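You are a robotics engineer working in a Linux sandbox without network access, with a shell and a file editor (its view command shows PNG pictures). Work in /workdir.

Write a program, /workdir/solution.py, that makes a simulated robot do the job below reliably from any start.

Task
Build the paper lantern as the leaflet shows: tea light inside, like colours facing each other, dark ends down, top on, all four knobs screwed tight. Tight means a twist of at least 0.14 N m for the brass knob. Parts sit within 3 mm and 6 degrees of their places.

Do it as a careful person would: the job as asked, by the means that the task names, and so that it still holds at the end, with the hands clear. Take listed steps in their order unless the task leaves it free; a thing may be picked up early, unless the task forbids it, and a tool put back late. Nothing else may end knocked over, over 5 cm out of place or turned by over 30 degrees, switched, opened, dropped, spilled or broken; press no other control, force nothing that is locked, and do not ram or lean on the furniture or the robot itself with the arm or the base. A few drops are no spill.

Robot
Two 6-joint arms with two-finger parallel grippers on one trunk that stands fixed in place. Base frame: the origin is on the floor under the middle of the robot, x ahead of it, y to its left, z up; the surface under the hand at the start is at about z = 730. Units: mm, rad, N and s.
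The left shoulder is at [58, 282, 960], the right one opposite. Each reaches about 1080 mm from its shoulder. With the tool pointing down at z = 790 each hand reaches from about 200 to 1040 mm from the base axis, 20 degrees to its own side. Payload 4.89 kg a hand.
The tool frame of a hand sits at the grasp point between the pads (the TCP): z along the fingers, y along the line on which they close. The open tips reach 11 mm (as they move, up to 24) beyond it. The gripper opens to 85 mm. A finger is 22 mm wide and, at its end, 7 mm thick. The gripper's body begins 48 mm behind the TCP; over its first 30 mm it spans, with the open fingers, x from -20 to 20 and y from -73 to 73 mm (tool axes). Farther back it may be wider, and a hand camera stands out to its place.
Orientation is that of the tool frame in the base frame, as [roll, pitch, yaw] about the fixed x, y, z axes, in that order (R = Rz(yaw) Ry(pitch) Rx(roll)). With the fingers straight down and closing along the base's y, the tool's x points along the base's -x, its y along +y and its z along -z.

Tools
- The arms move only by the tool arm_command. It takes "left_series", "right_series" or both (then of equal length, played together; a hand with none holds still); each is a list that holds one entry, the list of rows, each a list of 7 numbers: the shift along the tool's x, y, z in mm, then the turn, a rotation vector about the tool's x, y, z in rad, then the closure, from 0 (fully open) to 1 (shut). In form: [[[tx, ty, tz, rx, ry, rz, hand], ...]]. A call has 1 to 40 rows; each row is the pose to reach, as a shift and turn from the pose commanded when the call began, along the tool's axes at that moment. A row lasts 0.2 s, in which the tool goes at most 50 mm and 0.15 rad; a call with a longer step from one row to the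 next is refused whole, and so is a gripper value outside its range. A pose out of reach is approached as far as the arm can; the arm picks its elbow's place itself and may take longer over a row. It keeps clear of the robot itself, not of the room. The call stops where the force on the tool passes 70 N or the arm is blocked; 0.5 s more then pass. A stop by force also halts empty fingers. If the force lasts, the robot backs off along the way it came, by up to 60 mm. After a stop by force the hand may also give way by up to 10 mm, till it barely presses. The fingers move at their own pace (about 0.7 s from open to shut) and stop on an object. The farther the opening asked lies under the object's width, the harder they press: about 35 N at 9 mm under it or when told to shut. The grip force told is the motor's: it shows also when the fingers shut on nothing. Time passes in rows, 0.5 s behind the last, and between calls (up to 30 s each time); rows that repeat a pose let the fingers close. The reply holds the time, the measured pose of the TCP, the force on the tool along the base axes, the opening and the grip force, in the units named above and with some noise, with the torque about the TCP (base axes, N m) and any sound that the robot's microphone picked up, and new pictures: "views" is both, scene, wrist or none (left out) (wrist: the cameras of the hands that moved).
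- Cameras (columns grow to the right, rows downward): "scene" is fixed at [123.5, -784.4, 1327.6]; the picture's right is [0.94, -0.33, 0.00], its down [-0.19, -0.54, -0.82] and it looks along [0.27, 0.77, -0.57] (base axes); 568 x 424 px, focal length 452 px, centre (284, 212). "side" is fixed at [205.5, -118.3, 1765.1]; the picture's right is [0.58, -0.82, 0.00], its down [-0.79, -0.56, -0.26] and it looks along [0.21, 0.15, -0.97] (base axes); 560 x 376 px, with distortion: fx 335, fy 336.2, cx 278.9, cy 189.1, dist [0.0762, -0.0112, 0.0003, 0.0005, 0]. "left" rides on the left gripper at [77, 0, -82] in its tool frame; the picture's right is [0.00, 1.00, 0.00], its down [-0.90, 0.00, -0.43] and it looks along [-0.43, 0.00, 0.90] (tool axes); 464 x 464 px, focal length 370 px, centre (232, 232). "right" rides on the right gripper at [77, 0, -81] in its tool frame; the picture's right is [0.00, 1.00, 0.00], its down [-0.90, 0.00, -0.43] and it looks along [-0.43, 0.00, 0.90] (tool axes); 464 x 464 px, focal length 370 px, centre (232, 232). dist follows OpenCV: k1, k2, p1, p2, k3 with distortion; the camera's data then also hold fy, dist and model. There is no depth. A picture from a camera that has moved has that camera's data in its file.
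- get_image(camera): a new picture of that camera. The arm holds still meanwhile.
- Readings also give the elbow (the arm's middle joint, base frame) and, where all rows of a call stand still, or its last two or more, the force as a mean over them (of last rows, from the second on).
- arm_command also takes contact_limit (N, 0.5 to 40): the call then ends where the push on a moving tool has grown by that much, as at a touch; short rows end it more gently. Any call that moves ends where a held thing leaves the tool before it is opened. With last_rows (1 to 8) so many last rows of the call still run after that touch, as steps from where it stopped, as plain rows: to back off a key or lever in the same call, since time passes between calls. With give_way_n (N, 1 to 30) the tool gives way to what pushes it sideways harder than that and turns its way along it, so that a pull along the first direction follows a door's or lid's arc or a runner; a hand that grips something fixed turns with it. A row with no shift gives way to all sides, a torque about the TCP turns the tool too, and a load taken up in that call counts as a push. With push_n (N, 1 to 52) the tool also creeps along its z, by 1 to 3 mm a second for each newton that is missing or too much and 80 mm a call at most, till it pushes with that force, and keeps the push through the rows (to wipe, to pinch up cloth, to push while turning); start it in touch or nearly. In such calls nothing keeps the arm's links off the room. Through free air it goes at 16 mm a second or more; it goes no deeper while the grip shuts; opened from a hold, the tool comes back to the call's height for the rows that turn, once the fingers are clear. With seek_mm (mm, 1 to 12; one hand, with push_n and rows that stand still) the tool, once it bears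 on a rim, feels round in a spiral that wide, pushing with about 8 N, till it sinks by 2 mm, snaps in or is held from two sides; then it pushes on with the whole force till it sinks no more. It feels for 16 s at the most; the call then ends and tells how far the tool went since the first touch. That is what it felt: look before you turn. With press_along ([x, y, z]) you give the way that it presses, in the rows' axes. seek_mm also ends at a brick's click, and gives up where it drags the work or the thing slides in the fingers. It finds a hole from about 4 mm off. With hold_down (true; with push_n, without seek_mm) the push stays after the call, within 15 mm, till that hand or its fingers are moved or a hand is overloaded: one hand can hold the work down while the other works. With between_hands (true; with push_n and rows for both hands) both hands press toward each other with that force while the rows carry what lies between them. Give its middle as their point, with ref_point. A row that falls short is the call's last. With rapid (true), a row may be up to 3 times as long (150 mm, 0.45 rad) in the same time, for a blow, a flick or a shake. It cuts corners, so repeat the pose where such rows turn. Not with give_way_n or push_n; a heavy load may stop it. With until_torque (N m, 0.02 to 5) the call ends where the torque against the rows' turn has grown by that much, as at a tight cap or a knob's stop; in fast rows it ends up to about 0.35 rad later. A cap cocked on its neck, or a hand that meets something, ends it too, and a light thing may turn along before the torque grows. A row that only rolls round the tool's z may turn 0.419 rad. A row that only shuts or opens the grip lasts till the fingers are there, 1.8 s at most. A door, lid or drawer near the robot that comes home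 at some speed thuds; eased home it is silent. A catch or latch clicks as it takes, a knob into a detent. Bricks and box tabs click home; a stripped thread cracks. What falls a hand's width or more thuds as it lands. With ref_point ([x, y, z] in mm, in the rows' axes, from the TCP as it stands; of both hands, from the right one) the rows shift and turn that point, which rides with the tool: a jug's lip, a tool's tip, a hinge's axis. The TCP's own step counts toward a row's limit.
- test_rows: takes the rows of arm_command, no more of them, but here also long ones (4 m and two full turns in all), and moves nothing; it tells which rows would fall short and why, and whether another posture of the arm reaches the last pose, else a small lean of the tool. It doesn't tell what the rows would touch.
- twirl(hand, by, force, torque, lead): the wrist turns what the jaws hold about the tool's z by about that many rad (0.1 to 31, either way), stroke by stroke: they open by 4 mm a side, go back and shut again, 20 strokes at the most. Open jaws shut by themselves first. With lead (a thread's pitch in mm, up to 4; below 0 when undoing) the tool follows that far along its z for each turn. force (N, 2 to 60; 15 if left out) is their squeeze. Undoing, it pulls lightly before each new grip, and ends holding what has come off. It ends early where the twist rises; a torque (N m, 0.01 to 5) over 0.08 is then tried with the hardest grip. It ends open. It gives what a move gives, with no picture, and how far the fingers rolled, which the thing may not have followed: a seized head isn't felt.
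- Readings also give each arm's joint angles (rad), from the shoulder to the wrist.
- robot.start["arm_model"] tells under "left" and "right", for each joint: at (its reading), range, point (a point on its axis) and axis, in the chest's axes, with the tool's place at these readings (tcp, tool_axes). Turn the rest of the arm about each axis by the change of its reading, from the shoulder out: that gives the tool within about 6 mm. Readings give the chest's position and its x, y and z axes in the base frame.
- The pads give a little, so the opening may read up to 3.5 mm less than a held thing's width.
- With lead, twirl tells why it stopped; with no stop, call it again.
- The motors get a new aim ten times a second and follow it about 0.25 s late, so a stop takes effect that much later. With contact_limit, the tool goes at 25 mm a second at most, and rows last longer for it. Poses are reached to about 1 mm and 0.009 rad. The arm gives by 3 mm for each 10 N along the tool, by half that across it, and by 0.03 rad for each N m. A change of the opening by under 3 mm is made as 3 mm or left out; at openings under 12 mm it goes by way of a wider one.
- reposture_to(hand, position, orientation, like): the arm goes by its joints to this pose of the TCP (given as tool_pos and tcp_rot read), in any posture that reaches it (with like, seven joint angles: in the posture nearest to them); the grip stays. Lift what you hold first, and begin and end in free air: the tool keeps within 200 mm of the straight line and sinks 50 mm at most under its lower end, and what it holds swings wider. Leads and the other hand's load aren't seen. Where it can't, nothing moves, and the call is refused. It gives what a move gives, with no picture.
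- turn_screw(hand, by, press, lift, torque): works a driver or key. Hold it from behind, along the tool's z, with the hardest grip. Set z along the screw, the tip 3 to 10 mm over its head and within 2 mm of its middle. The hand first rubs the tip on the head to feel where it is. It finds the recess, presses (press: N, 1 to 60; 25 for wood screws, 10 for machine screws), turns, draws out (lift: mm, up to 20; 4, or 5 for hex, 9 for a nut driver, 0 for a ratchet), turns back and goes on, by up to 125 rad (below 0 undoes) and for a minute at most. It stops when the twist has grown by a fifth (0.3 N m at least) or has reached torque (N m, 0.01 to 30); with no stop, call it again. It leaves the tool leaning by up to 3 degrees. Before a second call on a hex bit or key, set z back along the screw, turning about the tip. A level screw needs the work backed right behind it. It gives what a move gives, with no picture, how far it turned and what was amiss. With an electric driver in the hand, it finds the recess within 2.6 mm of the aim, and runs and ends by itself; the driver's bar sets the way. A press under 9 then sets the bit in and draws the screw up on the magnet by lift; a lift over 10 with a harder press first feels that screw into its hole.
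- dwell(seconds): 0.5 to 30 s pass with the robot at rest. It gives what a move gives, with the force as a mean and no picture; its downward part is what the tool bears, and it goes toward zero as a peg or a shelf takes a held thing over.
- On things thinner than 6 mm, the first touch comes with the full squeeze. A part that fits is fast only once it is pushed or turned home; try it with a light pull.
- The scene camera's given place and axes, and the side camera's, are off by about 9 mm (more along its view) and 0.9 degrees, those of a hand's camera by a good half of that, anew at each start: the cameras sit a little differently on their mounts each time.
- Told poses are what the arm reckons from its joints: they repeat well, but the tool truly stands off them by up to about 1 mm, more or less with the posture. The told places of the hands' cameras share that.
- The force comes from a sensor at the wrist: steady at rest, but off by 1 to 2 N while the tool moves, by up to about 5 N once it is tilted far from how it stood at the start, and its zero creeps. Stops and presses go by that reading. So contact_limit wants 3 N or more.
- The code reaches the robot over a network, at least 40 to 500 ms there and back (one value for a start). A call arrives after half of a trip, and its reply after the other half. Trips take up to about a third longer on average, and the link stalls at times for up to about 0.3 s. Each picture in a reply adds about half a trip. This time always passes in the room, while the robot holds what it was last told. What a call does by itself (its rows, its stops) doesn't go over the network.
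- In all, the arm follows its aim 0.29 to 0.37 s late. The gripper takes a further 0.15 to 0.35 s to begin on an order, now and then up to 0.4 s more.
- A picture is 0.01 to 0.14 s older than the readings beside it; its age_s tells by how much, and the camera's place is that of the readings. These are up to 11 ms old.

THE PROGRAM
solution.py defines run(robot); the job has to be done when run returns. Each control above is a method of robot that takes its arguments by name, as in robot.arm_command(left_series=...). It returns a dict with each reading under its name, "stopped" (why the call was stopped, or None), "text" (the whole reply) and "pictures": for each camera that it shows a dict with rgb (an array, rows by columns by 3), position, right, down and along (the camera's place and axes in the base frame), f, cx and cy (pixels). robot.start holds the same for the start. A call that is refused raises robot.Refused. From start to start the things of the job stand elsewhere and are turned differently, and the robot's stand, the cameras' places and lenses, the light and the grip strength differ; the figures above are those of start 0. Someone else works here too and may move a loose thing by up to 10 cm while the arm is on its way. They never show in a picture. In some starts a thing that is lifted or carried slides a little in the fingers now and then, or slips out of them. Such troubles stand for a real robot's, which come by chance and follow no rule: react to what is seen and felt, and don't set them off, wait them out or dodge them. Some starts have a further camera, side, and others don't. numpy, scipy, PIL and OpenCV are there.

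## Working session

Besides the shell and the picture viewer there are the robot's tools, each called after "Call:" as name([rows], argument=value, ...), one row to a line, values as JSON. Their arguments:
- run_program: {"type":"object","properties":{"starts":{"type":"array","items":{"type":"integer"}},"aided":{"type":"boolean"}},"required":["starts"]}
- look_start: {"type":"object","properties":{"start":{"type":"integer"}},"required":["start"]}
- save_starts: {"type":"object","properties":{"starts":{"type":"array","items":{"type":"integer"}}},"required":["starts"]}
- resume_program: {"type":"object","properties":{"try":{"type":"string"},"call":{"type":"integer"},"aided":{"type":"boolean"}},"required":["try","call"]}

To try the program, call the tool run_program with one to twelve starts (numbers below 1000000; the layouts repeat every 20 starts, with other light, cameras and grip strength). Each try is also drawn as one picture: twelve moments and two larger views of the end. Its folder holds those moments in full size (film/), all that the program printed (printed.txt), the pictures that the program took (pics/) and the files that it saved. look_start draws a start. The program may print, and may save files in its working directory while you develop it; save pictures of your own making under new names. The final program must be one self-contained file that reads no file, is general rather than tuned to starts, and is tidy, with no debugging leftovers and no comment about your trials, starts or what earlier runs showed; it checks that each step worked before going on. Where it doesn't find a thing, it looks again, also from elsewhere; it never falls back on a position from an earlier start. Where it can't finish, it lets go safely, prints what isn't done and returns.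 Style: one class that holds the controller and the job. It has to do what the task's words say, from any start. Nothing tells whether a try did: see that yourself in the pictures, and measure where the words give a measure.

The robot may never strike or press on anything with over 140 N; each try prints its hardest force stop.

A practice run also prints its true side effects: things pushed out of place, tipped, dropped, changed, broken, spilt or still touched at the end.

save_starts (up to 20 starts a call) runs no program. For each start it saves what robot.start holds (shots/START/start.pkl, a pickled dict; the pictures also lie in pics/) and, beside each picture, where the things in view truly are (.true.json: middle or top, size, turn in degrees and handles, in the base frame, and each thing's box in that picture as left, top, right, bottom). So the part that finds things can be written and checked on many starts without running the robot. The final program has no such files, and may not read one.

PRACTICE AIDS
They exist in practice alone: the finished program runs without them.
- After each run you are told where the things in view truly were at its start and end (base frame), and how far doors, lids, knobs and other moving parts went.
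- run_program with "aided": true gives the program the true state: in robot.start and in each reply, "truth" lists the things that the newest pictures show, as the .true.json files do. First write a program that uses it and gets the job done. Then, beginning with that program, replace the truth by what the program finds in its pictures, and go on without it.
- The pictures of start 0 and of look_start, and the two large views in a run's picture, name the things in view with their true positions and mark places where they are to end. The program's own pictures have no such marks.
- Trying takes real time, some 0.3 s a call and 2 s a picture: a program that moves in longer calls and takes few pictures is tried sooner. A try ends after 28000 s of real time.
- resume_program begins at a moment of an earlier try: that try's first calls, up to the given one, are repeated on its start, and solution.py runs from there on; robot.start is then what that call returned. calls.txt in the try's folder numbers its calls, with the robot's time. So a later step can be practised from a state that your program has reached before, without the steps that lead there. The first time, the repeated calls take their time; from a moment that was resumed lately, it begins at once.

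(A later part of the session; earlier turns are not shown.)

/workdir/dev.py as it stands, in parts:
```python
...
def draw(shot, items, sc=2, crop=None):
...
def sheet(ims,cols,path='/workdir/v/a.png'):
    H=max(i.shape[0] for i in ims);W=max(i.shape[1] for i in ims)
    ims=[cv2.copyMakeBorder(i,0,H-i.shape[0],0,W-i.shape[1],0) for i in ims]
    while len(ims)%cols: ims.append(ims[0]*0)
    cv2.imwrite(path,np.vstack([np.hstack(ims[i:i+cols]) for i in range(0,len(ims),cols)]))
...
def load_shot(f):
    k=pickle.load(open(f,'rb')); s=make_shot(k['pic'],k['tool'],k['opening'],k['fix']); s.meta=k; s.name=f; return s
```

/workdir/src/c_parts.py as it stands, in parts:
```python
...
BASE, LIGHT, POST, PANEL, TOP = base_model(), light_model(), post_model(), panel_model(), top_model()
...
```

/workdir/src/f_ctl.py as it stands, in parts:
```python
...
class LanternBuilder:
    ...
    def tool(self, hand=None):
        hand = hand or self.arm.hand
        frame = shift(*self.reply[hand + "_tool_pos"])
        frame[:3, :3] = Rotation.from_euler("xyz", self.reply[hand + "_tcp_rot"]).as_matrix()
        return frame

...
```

Call:
run_program(starts=[21,22], aided=true)

```text
start 21: the program ran to its end; ended at 1057 s after 504 calls; force stops 0; side effects: none; picture: runs/015_start21/film.png
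truly, at the start (base frame, mm): lantern base middle [435.0, -3.0, 802.0], turned -92.0 degrees; battery tea light middle [431.0, -233.0, 756.0], turned -89.0 degrees; grooved post middle [495.0, -157.0, 793.0], turned -89.0 degrees; grooved post middle [496.0, -207.0, 793.0], turned -89.0 degrees; grooved post middle [496.0, -257.0, 793.0], turned -89.0 degrees; grooved post middle [497.0, -307.0, 793.0], turned -89.0 degrees; orange paper panel middle [379.0, 227.0, 790.0], turned -91.0 degrees; pink paper panel middle [424.0, 226.0, 790.0], turned -91.0 degrees; orange paper panel middle [469.0, 225.0, 790.0], turned -91.0 degrees; pink paper panel middle [514.0, 224.0, 790.0], turned -91.0 degrees; lantern top middle [602.0, 61.0, 753.0], turned -90.0 degrees; brass knob middle [368.0, -159.0, 749.0], turned -89.0 degrees; brass knob middle [389.0, -396.0, 741.0], turned -53.0 degrees; brass knob middle [298.0, -231.0, 741.0], turned 128.0 degrees; brass knob middle [491.0, -396.0, 741.0], turned 92.0 degrees; panel holder middle [447.0, 225.0, 748.0], turned -91.0 degrees
truly, at the end (base frame, mm): lantern base middle [435.0, -3.0, 802.0], turned -92.0 degrees; battery tea light middle [434.0, -2.0, 765.0], turned -91.0 degrees; grooved post middle [486.0, 45.0, 802.0], turned 179.0 degrees; grooved post middle [483.0, -55.0, 802.0], turned 178.0 degrees; grooved post middle [386.0, 48.0, 802.0], turned 179.0 degrees; grooved post middle [383.0, -52.0, 802.0], turned -92.0 degrees; orange paper panel middle [384.0, -2.0, 804.0], turned 88.0 degrees; pink paper panel middle [458.0, 227.0, 767.0], turned -93.0 degrees; orange paper panel middle [485.0, -5.0, 804.0], turned 88.0 degrees; pink paper panel middle [436.0, 46.0, 804.0], turned 178.0 degrees;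 lantern top middle [602.0, 61.0, 753.0], turned -90.0 degrees; brass knob middle [368.0, -159.0, 749.0], turned -89.0 degrees; brass knob middle [389.0, -396.0, 741.0], turned -53.0 degrees; brass knob middle [298.0, -231.0, 741.0], turned 128.0 degrees; brass knob middle [491.0, -396.0, 741.0], turned 92.0 degrees; orange t-shirt middle [651.0, 603.0, 766.0], its own corners (two of the hem, then the upper outer ends) [[655.0, 524.0, 735.0], [647.0, 596.0, 735.0], [749.0, 652.0, 735.0], [574.0, 548.0, 735.0]], the middle of its top edge [674.0, 687.0, 739.0], 21% lying open
the panel doesn't go in; trying again
the panel jams above its seat; trying again
the panel jams above its seat; trying again
the panel jams above its seat; trying again
the fingers didn't close on the panel; trying again
no panel was found; trying again
no panel was found; giving up
Not done: panel, top, knob, knob, knob, knob

start 22: the program ran to its end; ended at 519 s after 281 calls; force stops 0; side effects: none; picture: runs/015_start22/film.png
truly, at the start (base frame, mm): lantern base middle [428.0, -4.0, 802.0], turned -105.0 degrees; battery tea light middle [437.0, -230.0, 756.0], turned -90.0 degrees; grooved post middle [502.0, -155.0, 793.0], turned -90.0 degrees; grooved post middle [502.0, -205.0, 793.0], turned -90.0 degrees; grooved post middle [502.0, -255.0, 793.0], turned -90.0 degrees; grooved post middle [502.0, -305.0, 793.0], turned -90.0 degrees; orange paper panel middle [376.0, 270.0, 790.0], turned -98.0 degrees; pink paper panel middle [420.0, 264.0, 790.0], turned -98.0 degrees; orange paper panel middle [465.0, 257.0, 790.0], turned -98.0 degrees; pink paper panel middle [509.0, 251.0, 790.0], turned -98.0 degrees; lantern top middle [617.0, 79.0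, 753.0], turned -96.0 degrees; brass knob middle [375.0, -155.0, 749.0], turned -90.0 degrees; brass knob middle [304.0, -273.0, 741.0], turned 97.0 degrees; brass knob middle [576.0, -240.0, 741.0], turned 60.0 degrees; brass knob middle [357.0, -383.0, 741.0], turned -13.0 degrees; post holder middle [440.0, -230.0, 749.0], turned -90.0 degrees
truly, at the end (base frame, mm): lantern base middle [428.0, -4.0, 802.0], turned -105.0 degrees; battery tea light middle [427.0, -4.0, 765.0], turned -105.0 degrees; grooved post middle [488.0, 32.0, 802.0], turned 167.0 degrees; grooved post middle [463.0, -64.0, 802.0], turned 167.0 degrees; grooved post middle [392.0, 58.0, 802.0], turned -18.0 degrees; grooved post middle [367.0, -40.0, 802.0], turned -105.0 degrees; orange paper panel middle [379.0, 10.0, 804.0], turned 76.0 degrees; pink paper panel middle [415.0, -52.0, 804.0], turned 166.0 degrees; orange paper panel middle [475.0, -16.0, 804.0], turned 75.0 degrees; pink paper panel middle [439.0, 44.0, 804.0], turned 165.0 degrees; lantern top middle [428.0, -4.0, 880.0], turned 75.0 degrees; brass knob middle [375.0, -155.0, 749.0], turned -90.0 degrees; brass knob middle [304.0, -273.0, 741.0], turned 97.0 degrees; brass knob middle [576.0, -240.0, 741.0], turned 60.0 degrees; brass knob middle [357.0, -383.0, 741.0], turned -13.0 degrees; panel holder middle [444.0, 260.0, 748.0], turned -98.0 degrees
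there is no way to take the knob; trying again
there is no way to take the knob; trying again
there is no way to take the knob; trying again
there is no way to take the knob; trying again
there is no way to take the knob; trying again
there is no way to take the knob; giving up
Not done: knob, knob, knob, knob
```

```bash
cd /workdir && grep -v "calibrate" runs/015_start21/log.txt | cut -c1-200 | sed 's/the force on the tool changed by as much as/F/' | awk '/STEP panel/{p=1} p' | head -120
```

```text
STEP panel orange t 308.9
  shot 37 fetch/locate/look t=312.5 [502.7 225.4 990.5] -0.00 0.45
  shot 38 fetch/close_in t=319.9 [467.8 226.1 881.5] 1.55 -0.00
    examine [0.74 0.62 0.68] axis [-0.01 -0.    1.  ] sup 0.99 [1.0, 0.93]
    pick [469.13 226.35 737.64] axis [-0.01 -0.    1.  ] tool [468.52 225.88 837.64] 1.55 -0.00
    picked w 1.9
  shot 39 mount/line_up t=336.0 [461.6  -3.8 985.6] -1.60 -0.01
    load [-1.07  0.   -0.69] [ 0.24  1.8  -2.98] sup 0.74
    lantern True [-0.34  1.34] 0.7 sup 0.86
    stop mount/slide_home/slide_home t=352.5 [485.9  -4.2 851.7] goal [486.09  -4.24 846.47] F [0.4, -0.2, 1.2] w 1.9  9 (left hand): F was as 
    home 0.2
  shot 40  t=357.0 [485.8  -3.9 896.3] -1.58 -0.00
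    seated [0.07 0.18 1.07] sup 1.00 n 77
STEP panel pink t 357.0
  shot 41 fetch/locate/look t=362.4 [458.1 226.3 990.5] 0.00 0.45
  shot 42 fetch/close_in t=369.1 [423.2 226.5 881.8] 1.55 -0.00
    examine [ 0.09  1.31 -0.38] axis [-0.   -0.01  1.  ] sup 0.97 [0.97, 0.92]
    pick [422.97 227.57 736.4 ] axis [-0.   -0.01  1.  ] tool [422.84 226.76 836.4 ] 1.55 -0.00
    picked w 1.9
  shot 43 mount/line_up t=382.8 [434.7  23.1 985.6] -0.03 0.00
    load [ 0.74 -0.07 -0.25] [ -1.08 -18.03  -2.59] sup 0.94
    lantern True [ 0.02 -0.26] -0.6 sup 0.84
    stop mount/enter_grooves t=388.7 [440.8  47.  952.2] goal [441.2   47.2  949.86] F [-0.1, 0.1, 1.4] w 1.9  12 (left hand): F was a 
    stop mount/enter_grooves t=397.0 [440.8  47.2 952.2] goal [440.74  46.82 949.5 ] F [0.1, 0.1, 0.4] w 1.9  10 (left hand): F was a 
    stop mount/enter_grooves t=405.7 [440.5  46.9 952.5] goal [440.86  47.17 949.5 ] F [-0.1, -0.1, 1.0] w 1.9  12 (left hand): F was a 
    stop mount/enter_grooves t=414.6 [441.1  47.  952.3] goal [441.33  46.95 950.03] F [0.0, -0.4, 0.8] w 1.9  11 (left hand): F was a 
    stop mount/enter_grooves t=421.0 [441.1  46.3 952.3] goal [441.25  46.08 949.68] F [-0.3, -0.1, 0.7] w 1.9  11 (left hand): F was a 
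  shot 44 mount/line_up t=425.1 [436.4  22.2 985.5] -0.03 0.02
    load [ 0.69 -0.09 -0.05] [ 0.35 -4.62  0.63] sup 0.93
    lantern True [ 0.02 -0.06] 1.7 sup 0.85
    stop mount/enter_grooves t=431.2 [441.2  46.7 952.2] goal [441.11  47.14 949.92] F [0.0, -0.1, 0.4] w 1.9  12 (left hand): F was a 
    stop mount/enter_grooves t=437.8 [441.3  47.7 951.9] goal [441.19  47.61 949.77] F [0.1, -0.1, 1.3] w 1.9  12 (left hand): F was a 
    stop mount/enter_grooves t=444.2 [441.3  47.4 951.9] goal [441.18  47.13 949.92] F [0.3, -0.3, 0.6] w 1.9  11 (left hand): F was a 
    stop mount/enter_grooves t=453.4 [441.7  47.8 952.1] goal [441.26  47.99 950.04] F [0.1, 0.2, 0.8] w 1.9  12 (left hand): F was a 
    stop mount/enter_grooves t=460.2 [441.5  46.8 951.8] goal [441.2   46.93 949.85] F [-0.1, 0.0, 0.6] w 1.9  12 (left hand): F was a 
  shot 45 mount/line_up t=464.2 [435.7  23.  986.2] -0.02 0.02
    load [ 0.49  0.12 -0.11] [-0.65 -4.04 -1.52] sup 0.92
    lantern True [-0.1   0.12] -0.4 sup 0.85
    stop mount/enter_grooves t=469.9 [440.9  47.4 951.8] goal [440.93  47.28 950.01] F [0.1, -0.1, 0.6] w 1.9  11 (left hand): F was a 
    stop mount/enter_grooves t=476.4 [441.   48.4 952. ] goal [440.97  48.03 950.01] F [0.0, 0.1, 0.4] w 1.9  11 (left hand): F was a 
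    stop mount/enter_grooves t=482.9 [440.9  46.9 952.1] goal [440.96  47.19 949.99] F [0.0, 0.4, 0.5] w 1.9  12 (left hand): F was a 
    stop mount/enter_grooves t=489.7 [441.8  47.9 951.6] goal [441.09  47.86 949.99] F [0.0, 0.4, 0.9] w 1.9  12 (left hand): F was a 
    stop mount/enter_grooves t=496.4 [440.7  47.1 952.2] goal [440.81  47.06 949.89] F [0.0, 0.0, 1.0] w 1.9  12 (left hand): F was a 
TROUBLE the panel doesn't go in
    stop let_go/set_down t=507.1 [422.7 226.6 864.1] goal [422.84 226.76 840.4 ] F [0.0, -0.2, 1.3] w 1.9  6 (left hand): F was as 
    stop let_go/set_down t=508.7 [422.7 226.6 864. ] goal [422.7 226.6 856.1] F [0.1, -0.5, 1.0] w 1.9  3 (left hand): F was as 
STEP panel pink t 513.1
  shot 46 fetch/locate/look t=517.8 [547.  224.4 991.3] 0.01 0.44
  shot 47 fetch/close_in t=525.8 [512.1 224.5 882.3] 1.55 -0.00
    examine [0.34 0.29 0.91] axis [-0. -0.  1.] sup 0.93 [1.0, 0.89]
    pick [512.78 224.69 737.93] axis [-0. -0.  1.] tool [512.38 224.67 837.93] 1.55 -0.00
    picked w 1.9
  shot 48 mount/line_up t=539.3 [435.2  24.1 987. ] -0.03 0.00
    load [-0.98  0.55 -0.37] [-4.64  9.35  1.46] sup 0.83
    lantern True [0.22 0.12] -1.3 sup 0.86
    stop mount/slide_home/slide_home t=555.7 [436.6  46.9 852.3] goal [435.91  47.36 846.26] F [0.0, -0.2, 1.1] w 1.9  9 (left hand): F was as 
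    home 1.0
  shot 49  t=560.2 [435.8  47.6 897.2] -0.03 -0.01
    seated [ 0.04 -0.79  0.76] sup 1.00 n 112
STEP panel orange t 560.2
  shot 50 fetch/locate/look t=564.2 [410.3 227.3 991.3] 0.00 0.44
  shot 51 fetch/close_in t=570.8 [376.6 227.9 881.7] 1.55 -0.00
    examine [0.19 0.61 0.91] axis [-0.   -0.01  1.  ] sup 0.97 [1.0, 0.94]
    pick [377.25 228.32 737.56] axis [-0.   -0.01  1.  ] tool [377.02 227.75 837.56] 1.54 -0.00
    picked w 1.9
  shot 52 mount/line_up t=586.7 [409.1  -1.  986.1] -1.60 -0.00
    load [-1.4  -0.21  0.39] [ 2.11 -0.68  1.71] sup 0.88
    lantern True [0.16 0.01] 1.0 sup 0.82
    stop mount/slide_home/slide_home t=603.0 [385.   -1.7 851.9] goal [384.99  -2.17 845.77] F [0.1, -0.3, 0.8] w 1.9  9 (left hand): F was as 
    home 1.1
  shot 53  t=607.5 [385.   -1.9 896.6] -1.61 0.00
    seated [ 0.39 -0.22  0.58] sup 0.99 n 76
STEP panel pink t 607.5
  shot 54 fetch/locate/look t=612.7 [456.7 226.1 990.9] -0.01 0.44
  shot 55 fetch/close_in t=620.1 [421.9 226.2 881.4] 1.54 -0.00
    examine [ 0.2  -0.03  0.26] axis [-0.   -0.01  1.  ] sup 0.94 [0.97, 0.91]
    pick [421.74 226.47 736.94] axis [-0.   -0.01  1.  ] tool [421.3  225.71 836.94] 1.54 -0.00
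    picked w 1.9
  shot 56 mount/line_up t=633.7 [433.6 -26.8 986. ] -0.03 -0.00
    load [ 1.47  0.18 -0.88] [ -2.93 -22.71  -3.2 ] sup 0.89
    lantern True [-0.52  0.16] -1.0 sup 0.70
    stop mount/enter_grooves t=641.7 [437.7 -52.3 952.7] goal [437.45 -52.54 950.16] F [0.5, 0.2, 0.3] w 1.9  12 (left hand): F was a 
    stop mount/enter_grooves t=648.2 [438.  -52.6 952.5] goal [437.65 -52.38 950.34] F [-0.1, -0.2, 0.6] w 1.9  11 (left hand): F was a 
    stop mount/enter_grooves t=655.0 [438.  -53.3 952.7] goal [437.71 -53.06 950.47] F [-0.1, -0.5, 0.2] w 1.9  12 (left hand): F was a 
    stop mount/enter_grooves t=661.3 [438.  -52.4 953. ] goal [437.69 -52.59 950.44] F [0.0, 0.0, 0.6] w 1.9  11 (left hand): F was a 
    stop mount/enter_grooves t=669.6 [437.4 -53.  952.5] goal [437.51 -53.11 950.16] F [0.3, -0.3, 0.2] w 1.9  11 (left hand): F was a 
  shot 57 mount/line_up t=673.7 [433.4 -27.2 986.8] -0.02 0.02
    load [ 0.7   0.   -0.52] [-1.27 -4.02 -0.76] sup 0.83
    lantern True [ 0.02 -0.12] 1.4 sup 0.73
    stop mount/enter_grooves t=679.6 [437.8 -52.8 952.5] goal [437.5  -52.94 950.84] F [0.6, -0.1, 0.6] w 1.9  12 (left hand): F was a 
    stop mount/enter_grooves t=686.2 [437.5 -52.9 952.7] goal [437.44 -52.51 950.84] F [0.1, -0.5, 0.5] w 1.9  12 (left hand): F was a 
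    stop mount/enter_grooves t=692.8 [437.  -52.3 953.1] goal [437.45 -52.88 950.94] F [0.3, -0.3, 0.5] w 1.9  12 (left hand): F was a 
    stop mount/enter_grooves t=699.5 [437.6 -52.9 952.8] goal [437.39 -52.23 951.14] F [-0.2, 0.2, 0.9] w 1.9  11 (left hand): F was a 
    stop mount/enter_grooves t=708.0 [437.9 -53.5 952.6] goal [437.44 -53.96 950.71] F [0.3, -0.2, 0.8] w 1.9  11 (left hand): F was a 
  shot 58 mount/line_up t=712.0 [432.8 -27.4 987.4] -0.03 0.02
    load [ 1.15  0.12 -0.01] [  1.3  -11.21  -0.13] sup 0.85
    lantern True [0.5  0.12] -0.8 sup 0.74
    stop mount/enter_grooves t=719.7 [438.1 -53.7 952.3] goal [433.21 -53.47 947.03] F [0.2, 0.0, 2.7] w 1.9  4 (left hand): F was as 
    stop mount/slide_home/slide_home t=721.2 [438.7 -52.8 951.4] goal [433.21 -53.47 858.03] F [2.8, -0.5, -1.0] w 1.9  3 (left hand): F was as 
    stop mount/slide_home/slide_home t=722.7 [439.1 -53.1 950.7] goal [433.21 -53.47 858.03] F [1.9, -0.3, -0.6] w 1.9  3 (left hand): F was as 
    stop mount/slide_home/slide_home t=724.2 [439.6 -53.3 950.3] goal [433.21 -53.47 858.03] F [2.6, -0.3, -1.0] w 1.9  3 (left hand): F was as 
    stop mount/slide_home/slide_home t=725.8 [439.1 -53.4 950.4] goal [439.6  -53.3  847.03] F [2.7, 0.0, 0.6] w 1.9  4 (left hand): F was as 
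    stop mount/slide_home/slide_home t=727.9 [439.3 -53.7 950.1] goal [439.1  -53.4  847.03] F [2.9, -0.4, 1.0] w 1.9  6 (left hand): F was as 
TROUBLE the panel jams above its seat
    stop let_go/set_down t=737.2 [422.  226.7 865.7] goal [421.3  225.71 840.94] F [0.3, -0.7, 0.0] w 1.9  6 (left hand): F was as 
    stop let_go/set_down t=738.8 [422.  226.7 865.6] goal [422.  226.7 857.7] F [-0.2, -0.6, 0.1] w 1.9  3 (left hand): F was as 
STEP panel pink t 743.2
  shot 59 fetch/locate/survey/look t=747.8 [ 455.   226.  1089.8] 0.01 0.44
  shot 60 fetch/locate/look t=753.8 [454.5 226.2 991.1] 0.01 0.44
  shot 61 fetch/close_in t=761.0 [420.3 226.2 881.4] 1.54 -0.00
    examine [ 0.19 -0.16 -7.94] axis [-0. -0.  1.] sup 0.86 [0.93, 0.85]
    pick [421.18 226.4  728.74] axis [-0. -0.  1.] tool [420.86 226.37 828.74] 1.54 -0.00
    picked w 1.9
  shot 62 mount/line_up t=774.8 [433.7 -26.9 987. ] -0.03 0.00
    load [ 0.41  0.16 -1.81] [ 0.02 -3.34 -0.63] sup 0.81
    lantern True [-0.72 -0.16] -1.8 sup 0.72
    stop mount/slide_home/slide_home t=785.2 [432.4 -52.5 936.5] goal [432.36 -52.67 858.79] F [0.5, -0.3, -0.1] w 1.9  5 (left hand): F was as 
    stop mount/slide_home/slide_home t=786.7 [432.6 -52.5 935.7] goal [432.36 -52.67 858.79] F [0.1, -0.5, -0.5] w 1.9  3 (left hand): F was as 
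    stop mount/slide_home/slide_home t=788.4 [433.3 -52.9 932. ] goal [432.36 -52.67 858.79] F [0.5, -0.4, -0.2] w 1.9  4 (left hand): F was as 
    stop mount/slide_home/slide_home t=790.2 [432.7 -52.9 931.2] goal [433.3  -52.9  847.79] F [1.4, -0.6, 0.4] w 1.9  5 (left hand): F was as 
```

```bash
cd /workdir && grep -v "calibrate" runs/015_start22/log.txt | grep -v "shot\|pick" | cut -c1-130 | head -110
```

```text
STEP tea light None t 72.9
    examine [0.12 0.06 0.92] axis [0. 0. 1.] sup 0.86 [1.0, 0.77]
    load [ 1.56 -0.21 -1.32] [0.15 0.   0.  ] sup 1.00
    lantern True [-0.31 -0.01] 0.4 sup 0.94
    stop mount/slide_home/slide_home t=97.8 [425.9  -3.4 780.1] goal [425.45  -3.37 771.41] F [2.5, 0.0, 1.2] w 37.4  5 (right han
    stop mount/slide_home/slide_home t=100.2 [426.4  -3.6 776.1] goal [425.9   -3.4  771.41] F [1.2, -0.3, 1.0] w 37.4  9 (right h
    home -0.3
    seated [ 0.15 -0.39 -0.15] sup 1.00 n 48
STEP post None t 104.1
    examine [-0.1  -0.01  1.32] axis [0. 0. 1.] sup 0.83 [0.75, 0.97]
    load [ 0.25 -0.28  0.15] [-1.91  1.79  0.03] sup 0.88
    lantern True [-0.25  0.3 ] -0.2 sup 0.91
    stop mount/slide_home/slide_home t=138.1 [488.   32.7 860.7] goal [487.51  32.4  850.92] F [-0.1, 0.7, 0.4] w 17.9  3 (right h
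    stop mount/slide_home/slide_home t=140.6 [488.   32.7 857.4] goal [488.    32.7  850.92] F [-0.2, 0.0, 0.6] w 17.9  10 (right 
    home 1.5
    seated [0.42 0.45 1.57] sup 0.89 n 136
STEP post None t 144.2
    examine [ 0.08 -0.04  1.01] axis [0. 0. 1.] sup 0.87 [0.76, 0.99]
    load [ 0.48 -0.28 -0.42] [-0.8   2.75  0.33] sup 0.90
    lantern True [ 0.55 -0.01] 0.3 sup 0.89
    stop mount/slide_home/slide_home t=178.9 [461.7 -64.  856.7] goal [462.04 -64.21 851.  ] F [0.0, 0.6, 0.8] w 17.9  10 (right h
    home 0.7
    seated [0.09 0.36 0.68] sup 0.93 n 140
STEP post None t 182.7
    examine [ 0.18 -0.06  0.84] axis [0. 0. 1.] sup 0.86 [0.85, 0.97]
    load [-0.54 -0.37  0.16] [ 1.07  1.19 -0.15] sup 0.89
    lantern True [-0.28 -0.35] -0.6 sup 0.95
    stop mount/slide_home/slide_home t=217.9 [391.6  57.2 857. ] goal [391.62  57.1  850.92] F [-0.4, 0.2, 1.1] w 17.9  7 (right h
    home 1.1
    seated [-0.09 -0.35  1.45] sup 0.93 n 140
STEP post None t 222.0
    examine [0.01 0.23 0.56] axis [0. 0. 1.] sup 0.91 [0.87, 0.97]
    load [-0.34 -0.73  1.06] [3.7  2.17 0.23] sup 0.80
    lantern True [ 0.23 -0.17] 1.6 sup 0.89
    stop mount/slide_home/slide_home t=253.9 [366.4 -39.6 856.9] goal [366.1  -39.92 848.79] F [0.3, 0.3, 0.2] w 17.9  6 (right ha
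    stop mount/slide_home/slide_home t=255.7 [366.4 -39.6 856.9] goal [366.4  -39.6  848.79] F [-0.1, 0.4, 0.3] w 17.9  6 (right h
    home 3.1
    seated [ 0.07 -0.05  1.06] sup 0.91 n 135
STEP panel orange t 263.6
    examine [ 0.68  2.29 -9.43] axis [-0.  0.  1.] sup 0.77 [0.66, 0.83]
    load [-1.79  0.38 -0.28] [ 1.41 23.2   0.99] sup 1.00
    lantern True [ 1.32 -0.59] -4.4 sup 0.78
    stop mount/slide_home/slide_home t=297.3 [475.5 -16.1 943.1] goal [476.1 -16.3 857.5] F [0.0, 0.7, -0.3] w 2.0  3 (left hand):
    stop mount/slide_home/slide_home t=298.4 [475.5 -16.2 942.5] goal [476.1 -16.3 857.5] F [0.1, 0.3, -0.5] w 2.0  3 (left hand):
    home -3.4
    seated [-0.12  0.54  1.4 ] sup 0.47 n 54
STEP panel pink t 310.5
    examine [ 0.51  2.52 -9.19] axis [ 0. -0.  1.] sup 0.83 [0.91, 0.78]
    load [-1.23  0.17  0.17] [-0.16 19.88 -1.07] sup 0.91
    lantern True [-0.16  0.26] 5.0 sup 0.79
    stop mount/slide_home/slide_home t=350.3 [440.8  41.7 851.7] goal [440.04  41.92 846.03] F [1.0, 1.2, -0.1] w 2.0  9 (left han
    home 0.7
    seated [ 0.19 -0.37 -0.1 ] sup 0.92 n 110
STEP panel orange t 354.1
    examine [ 0.74  3.11 -9.55] axis [ 0. -0.  1.] sup 0.77 [0.61, 0.88]
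    load [-2.21 -0.16 -0.7 ] [-1.75 21.5   3.04] sup 0.99
    lantern True [-0.12 -0.22] -1.7 sup 0.79
    stop mount/slide_home/slide_home t=388.7 [379.    7.3 874.3] goal [379.03   7.95 857.99] F [0.9, -0.1, -0.2] w 2.0  21 (left h
    home -3.4
    seated [-0.12 -0.5  -0.53] sup 0.96 n 110
STEP panel pink t 398.5
    examine [ 0.55  2.22 -8.49] axis [-0.  0.  1.] sup 0.81 [0.82, 0.74]
    load [-1.   -0.23  0.08] [-2.82 20.39 -0.76] sup 0.91
    lantern True [-0.46  0.93] -0.4 sup 0.81
    stop mount/slide_home/slide_home t=431.8 [414.5 -53.4 884.6] goal [414.28 -53.39 856.93] F [0.9, 0.5, -0.5] w 2.0  18 (left ha
    home -3.9
    seated [-0.07 -0.48  0.93] sup 0.92 n 105
STEP top None t 440.9
    examine [0.31 0.32 0.21] axis [0. 0. 1.] sup 0.81 [0.93, 0.71]
    load [-0.55 -0.35  0.22] [ 5.76  1.42 -1.35] sup 0.80
    lantern True [-0.36 -0.2 ] -2.0 sup 0.75
    stop mount/slide_home/slide_home t=478.0 [427.8  -4.7 904.5] goal [428.04  -4.41 898.5 ] F [0.3, 0.5, -0.1] w 13.7  8 (left ha
    home 1.0
    seated [0.24 0.45 0.78] sup 0.90 n 305
STEP knob None t 486.4
TROUBLE there is no way to take the knob
STEP knob None t 489.6
TROUBLE there is no way to take the knob
STEP knob None t 494.5
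TROUBLE there is no way to take the knob
STEP knob None t 499.2
TROUBLE there is no way to take the knob
STEP knob None t 503.9
TROUBLE there is no way to take the knob
STEP knob None t 508.5
TROUBLE there is no way to take the knob
```

```bash
cd /workdir && cat > g16.py <<'E'
from dev import *
ims=[]
for d,n in (('015_start21',41),('015_start21',42),('015_start21',43),('015_start21',48)):
    s=load_shot(f'runs/{d}/s{n:03d}.pkl'); h=s.meta['held']
    it=[(PANEL,s.tool@h[1])] if h else []
    im=draw(s,it,2); ims.append(im)
    print([ (t['name'][:6],t['centre'],t['yaw'],t['tilt'],t['foot_top_z']) for t in s.meta['truth'] if 'paper' in t['name'] or 'post' in t['name']])
sheet(ims,2)
E
python3 g16.py
```

```text
[('groove', [486.0, 46.0, 802.0], 179.0, 0, [747.0, 857.0]), ('groove', [484.0, -55.0, 802.0], 178.0, 0, [747.0, 857.0]), ('groove', [387.0, 48.0, 802.0], 179.0, 0, [747.0, 857.0]), ('groove', [383.0, -52.0, 802.0], -92.0, 0, [747.0, 857.0]), ('orange', [379.0, 227.0, 790.0], -91.0, 0, [738.0, 842.0]), ('pink p', [424.0, 226.0, 790.0], -91.0, 0, [738.0, 842.0]), ('orange', [485.0, -4.0, 804.0], 89.0, 0, [752.0, 856.0]), ('pink p', [514.0, 224.0, 790.0], -91.0, 0, [738.0, 842.0])]
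[('groove', [486.0, 46.0, 802.0], 179.0, 0, [747.0, 857.0]), ('groove', [484.0, -55.0, 802.0], 178.0, 0, [747.0, 857.0]), ('groove', [387.0, 48.0, 802.0], 179.0, 0, [747.0, 857.0]), ('groove', [383.0, -52.0, 802.0], -92.0, 0, [747.0, 857.0]), ('orange', [379.0, 227.0, 790.0], -91.0, 0, [738.0, 842.0]), ('pink p', [424.0, 226.0, 790.0], -91.0, 0, [738.0, 842.0]), ('orange', [485.0, -4.0, 804.0], 89.0, 0, [752.0, 856.0]), ('pink p', [514.0, 224.0, 790.0], -91.0, 0, [738.0, 842.0])]
[('groove', [486.0, 46.0, 802.0], 179.0, 0, [747.0, 857.0]), ('groove', [484.0, -55.0, 802.0], 178.0, 0, [747.0, 857.0]), ('groove', [387.0, 48.0, 802.0], 179.0, 0, [747.0, 857.0]), ('groove', [383.0, -52.0, 802.0], -92.0, 0, [747.0, 857.0]), ('orange', [378.0, 227.0, 790.0], -91.0, 0, [738.0, 842.0]), ('pink p', [433.0, 23.0, 939.0], 178.0, 0, [887.0, 991.0]), ('orange', [485.0, -4.0, 804.0], 89.0, 0, [752.0, 856.0]), ('pink p', [513.0, 224.0, 790.0], -91.0, 0, [738.0, 842.0])]
[('groove', [486.0, 46.0, 802.0], 180.0, 0, [747.0, 857.0]), ('groove', [484.0, -55.0, 802.0], 178.0, 0, [747.0, 857.0]), ('groove', [386.0, 48.0, 802.0], 179.0, 0, [747.0, 857.0]), ('groove', [383.0, -52.0, 802.0], -92.0, 0, [747.0, 857.0]), ('orange', [378.0, 227.0, 790.0], -91.0, 0, [738.0, 842.0]), ('pink p', [422.0, 225.0, 790.0], -91.0, 0, [738.0, 842.0]), ('orange', [485.0, -4.0, 804.0], 89.0, 0, [752.0, 856.0]), ('pink p', [435.0, 23.0, 939.0], 178.0, 0, [887.0, 991.0])]
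```

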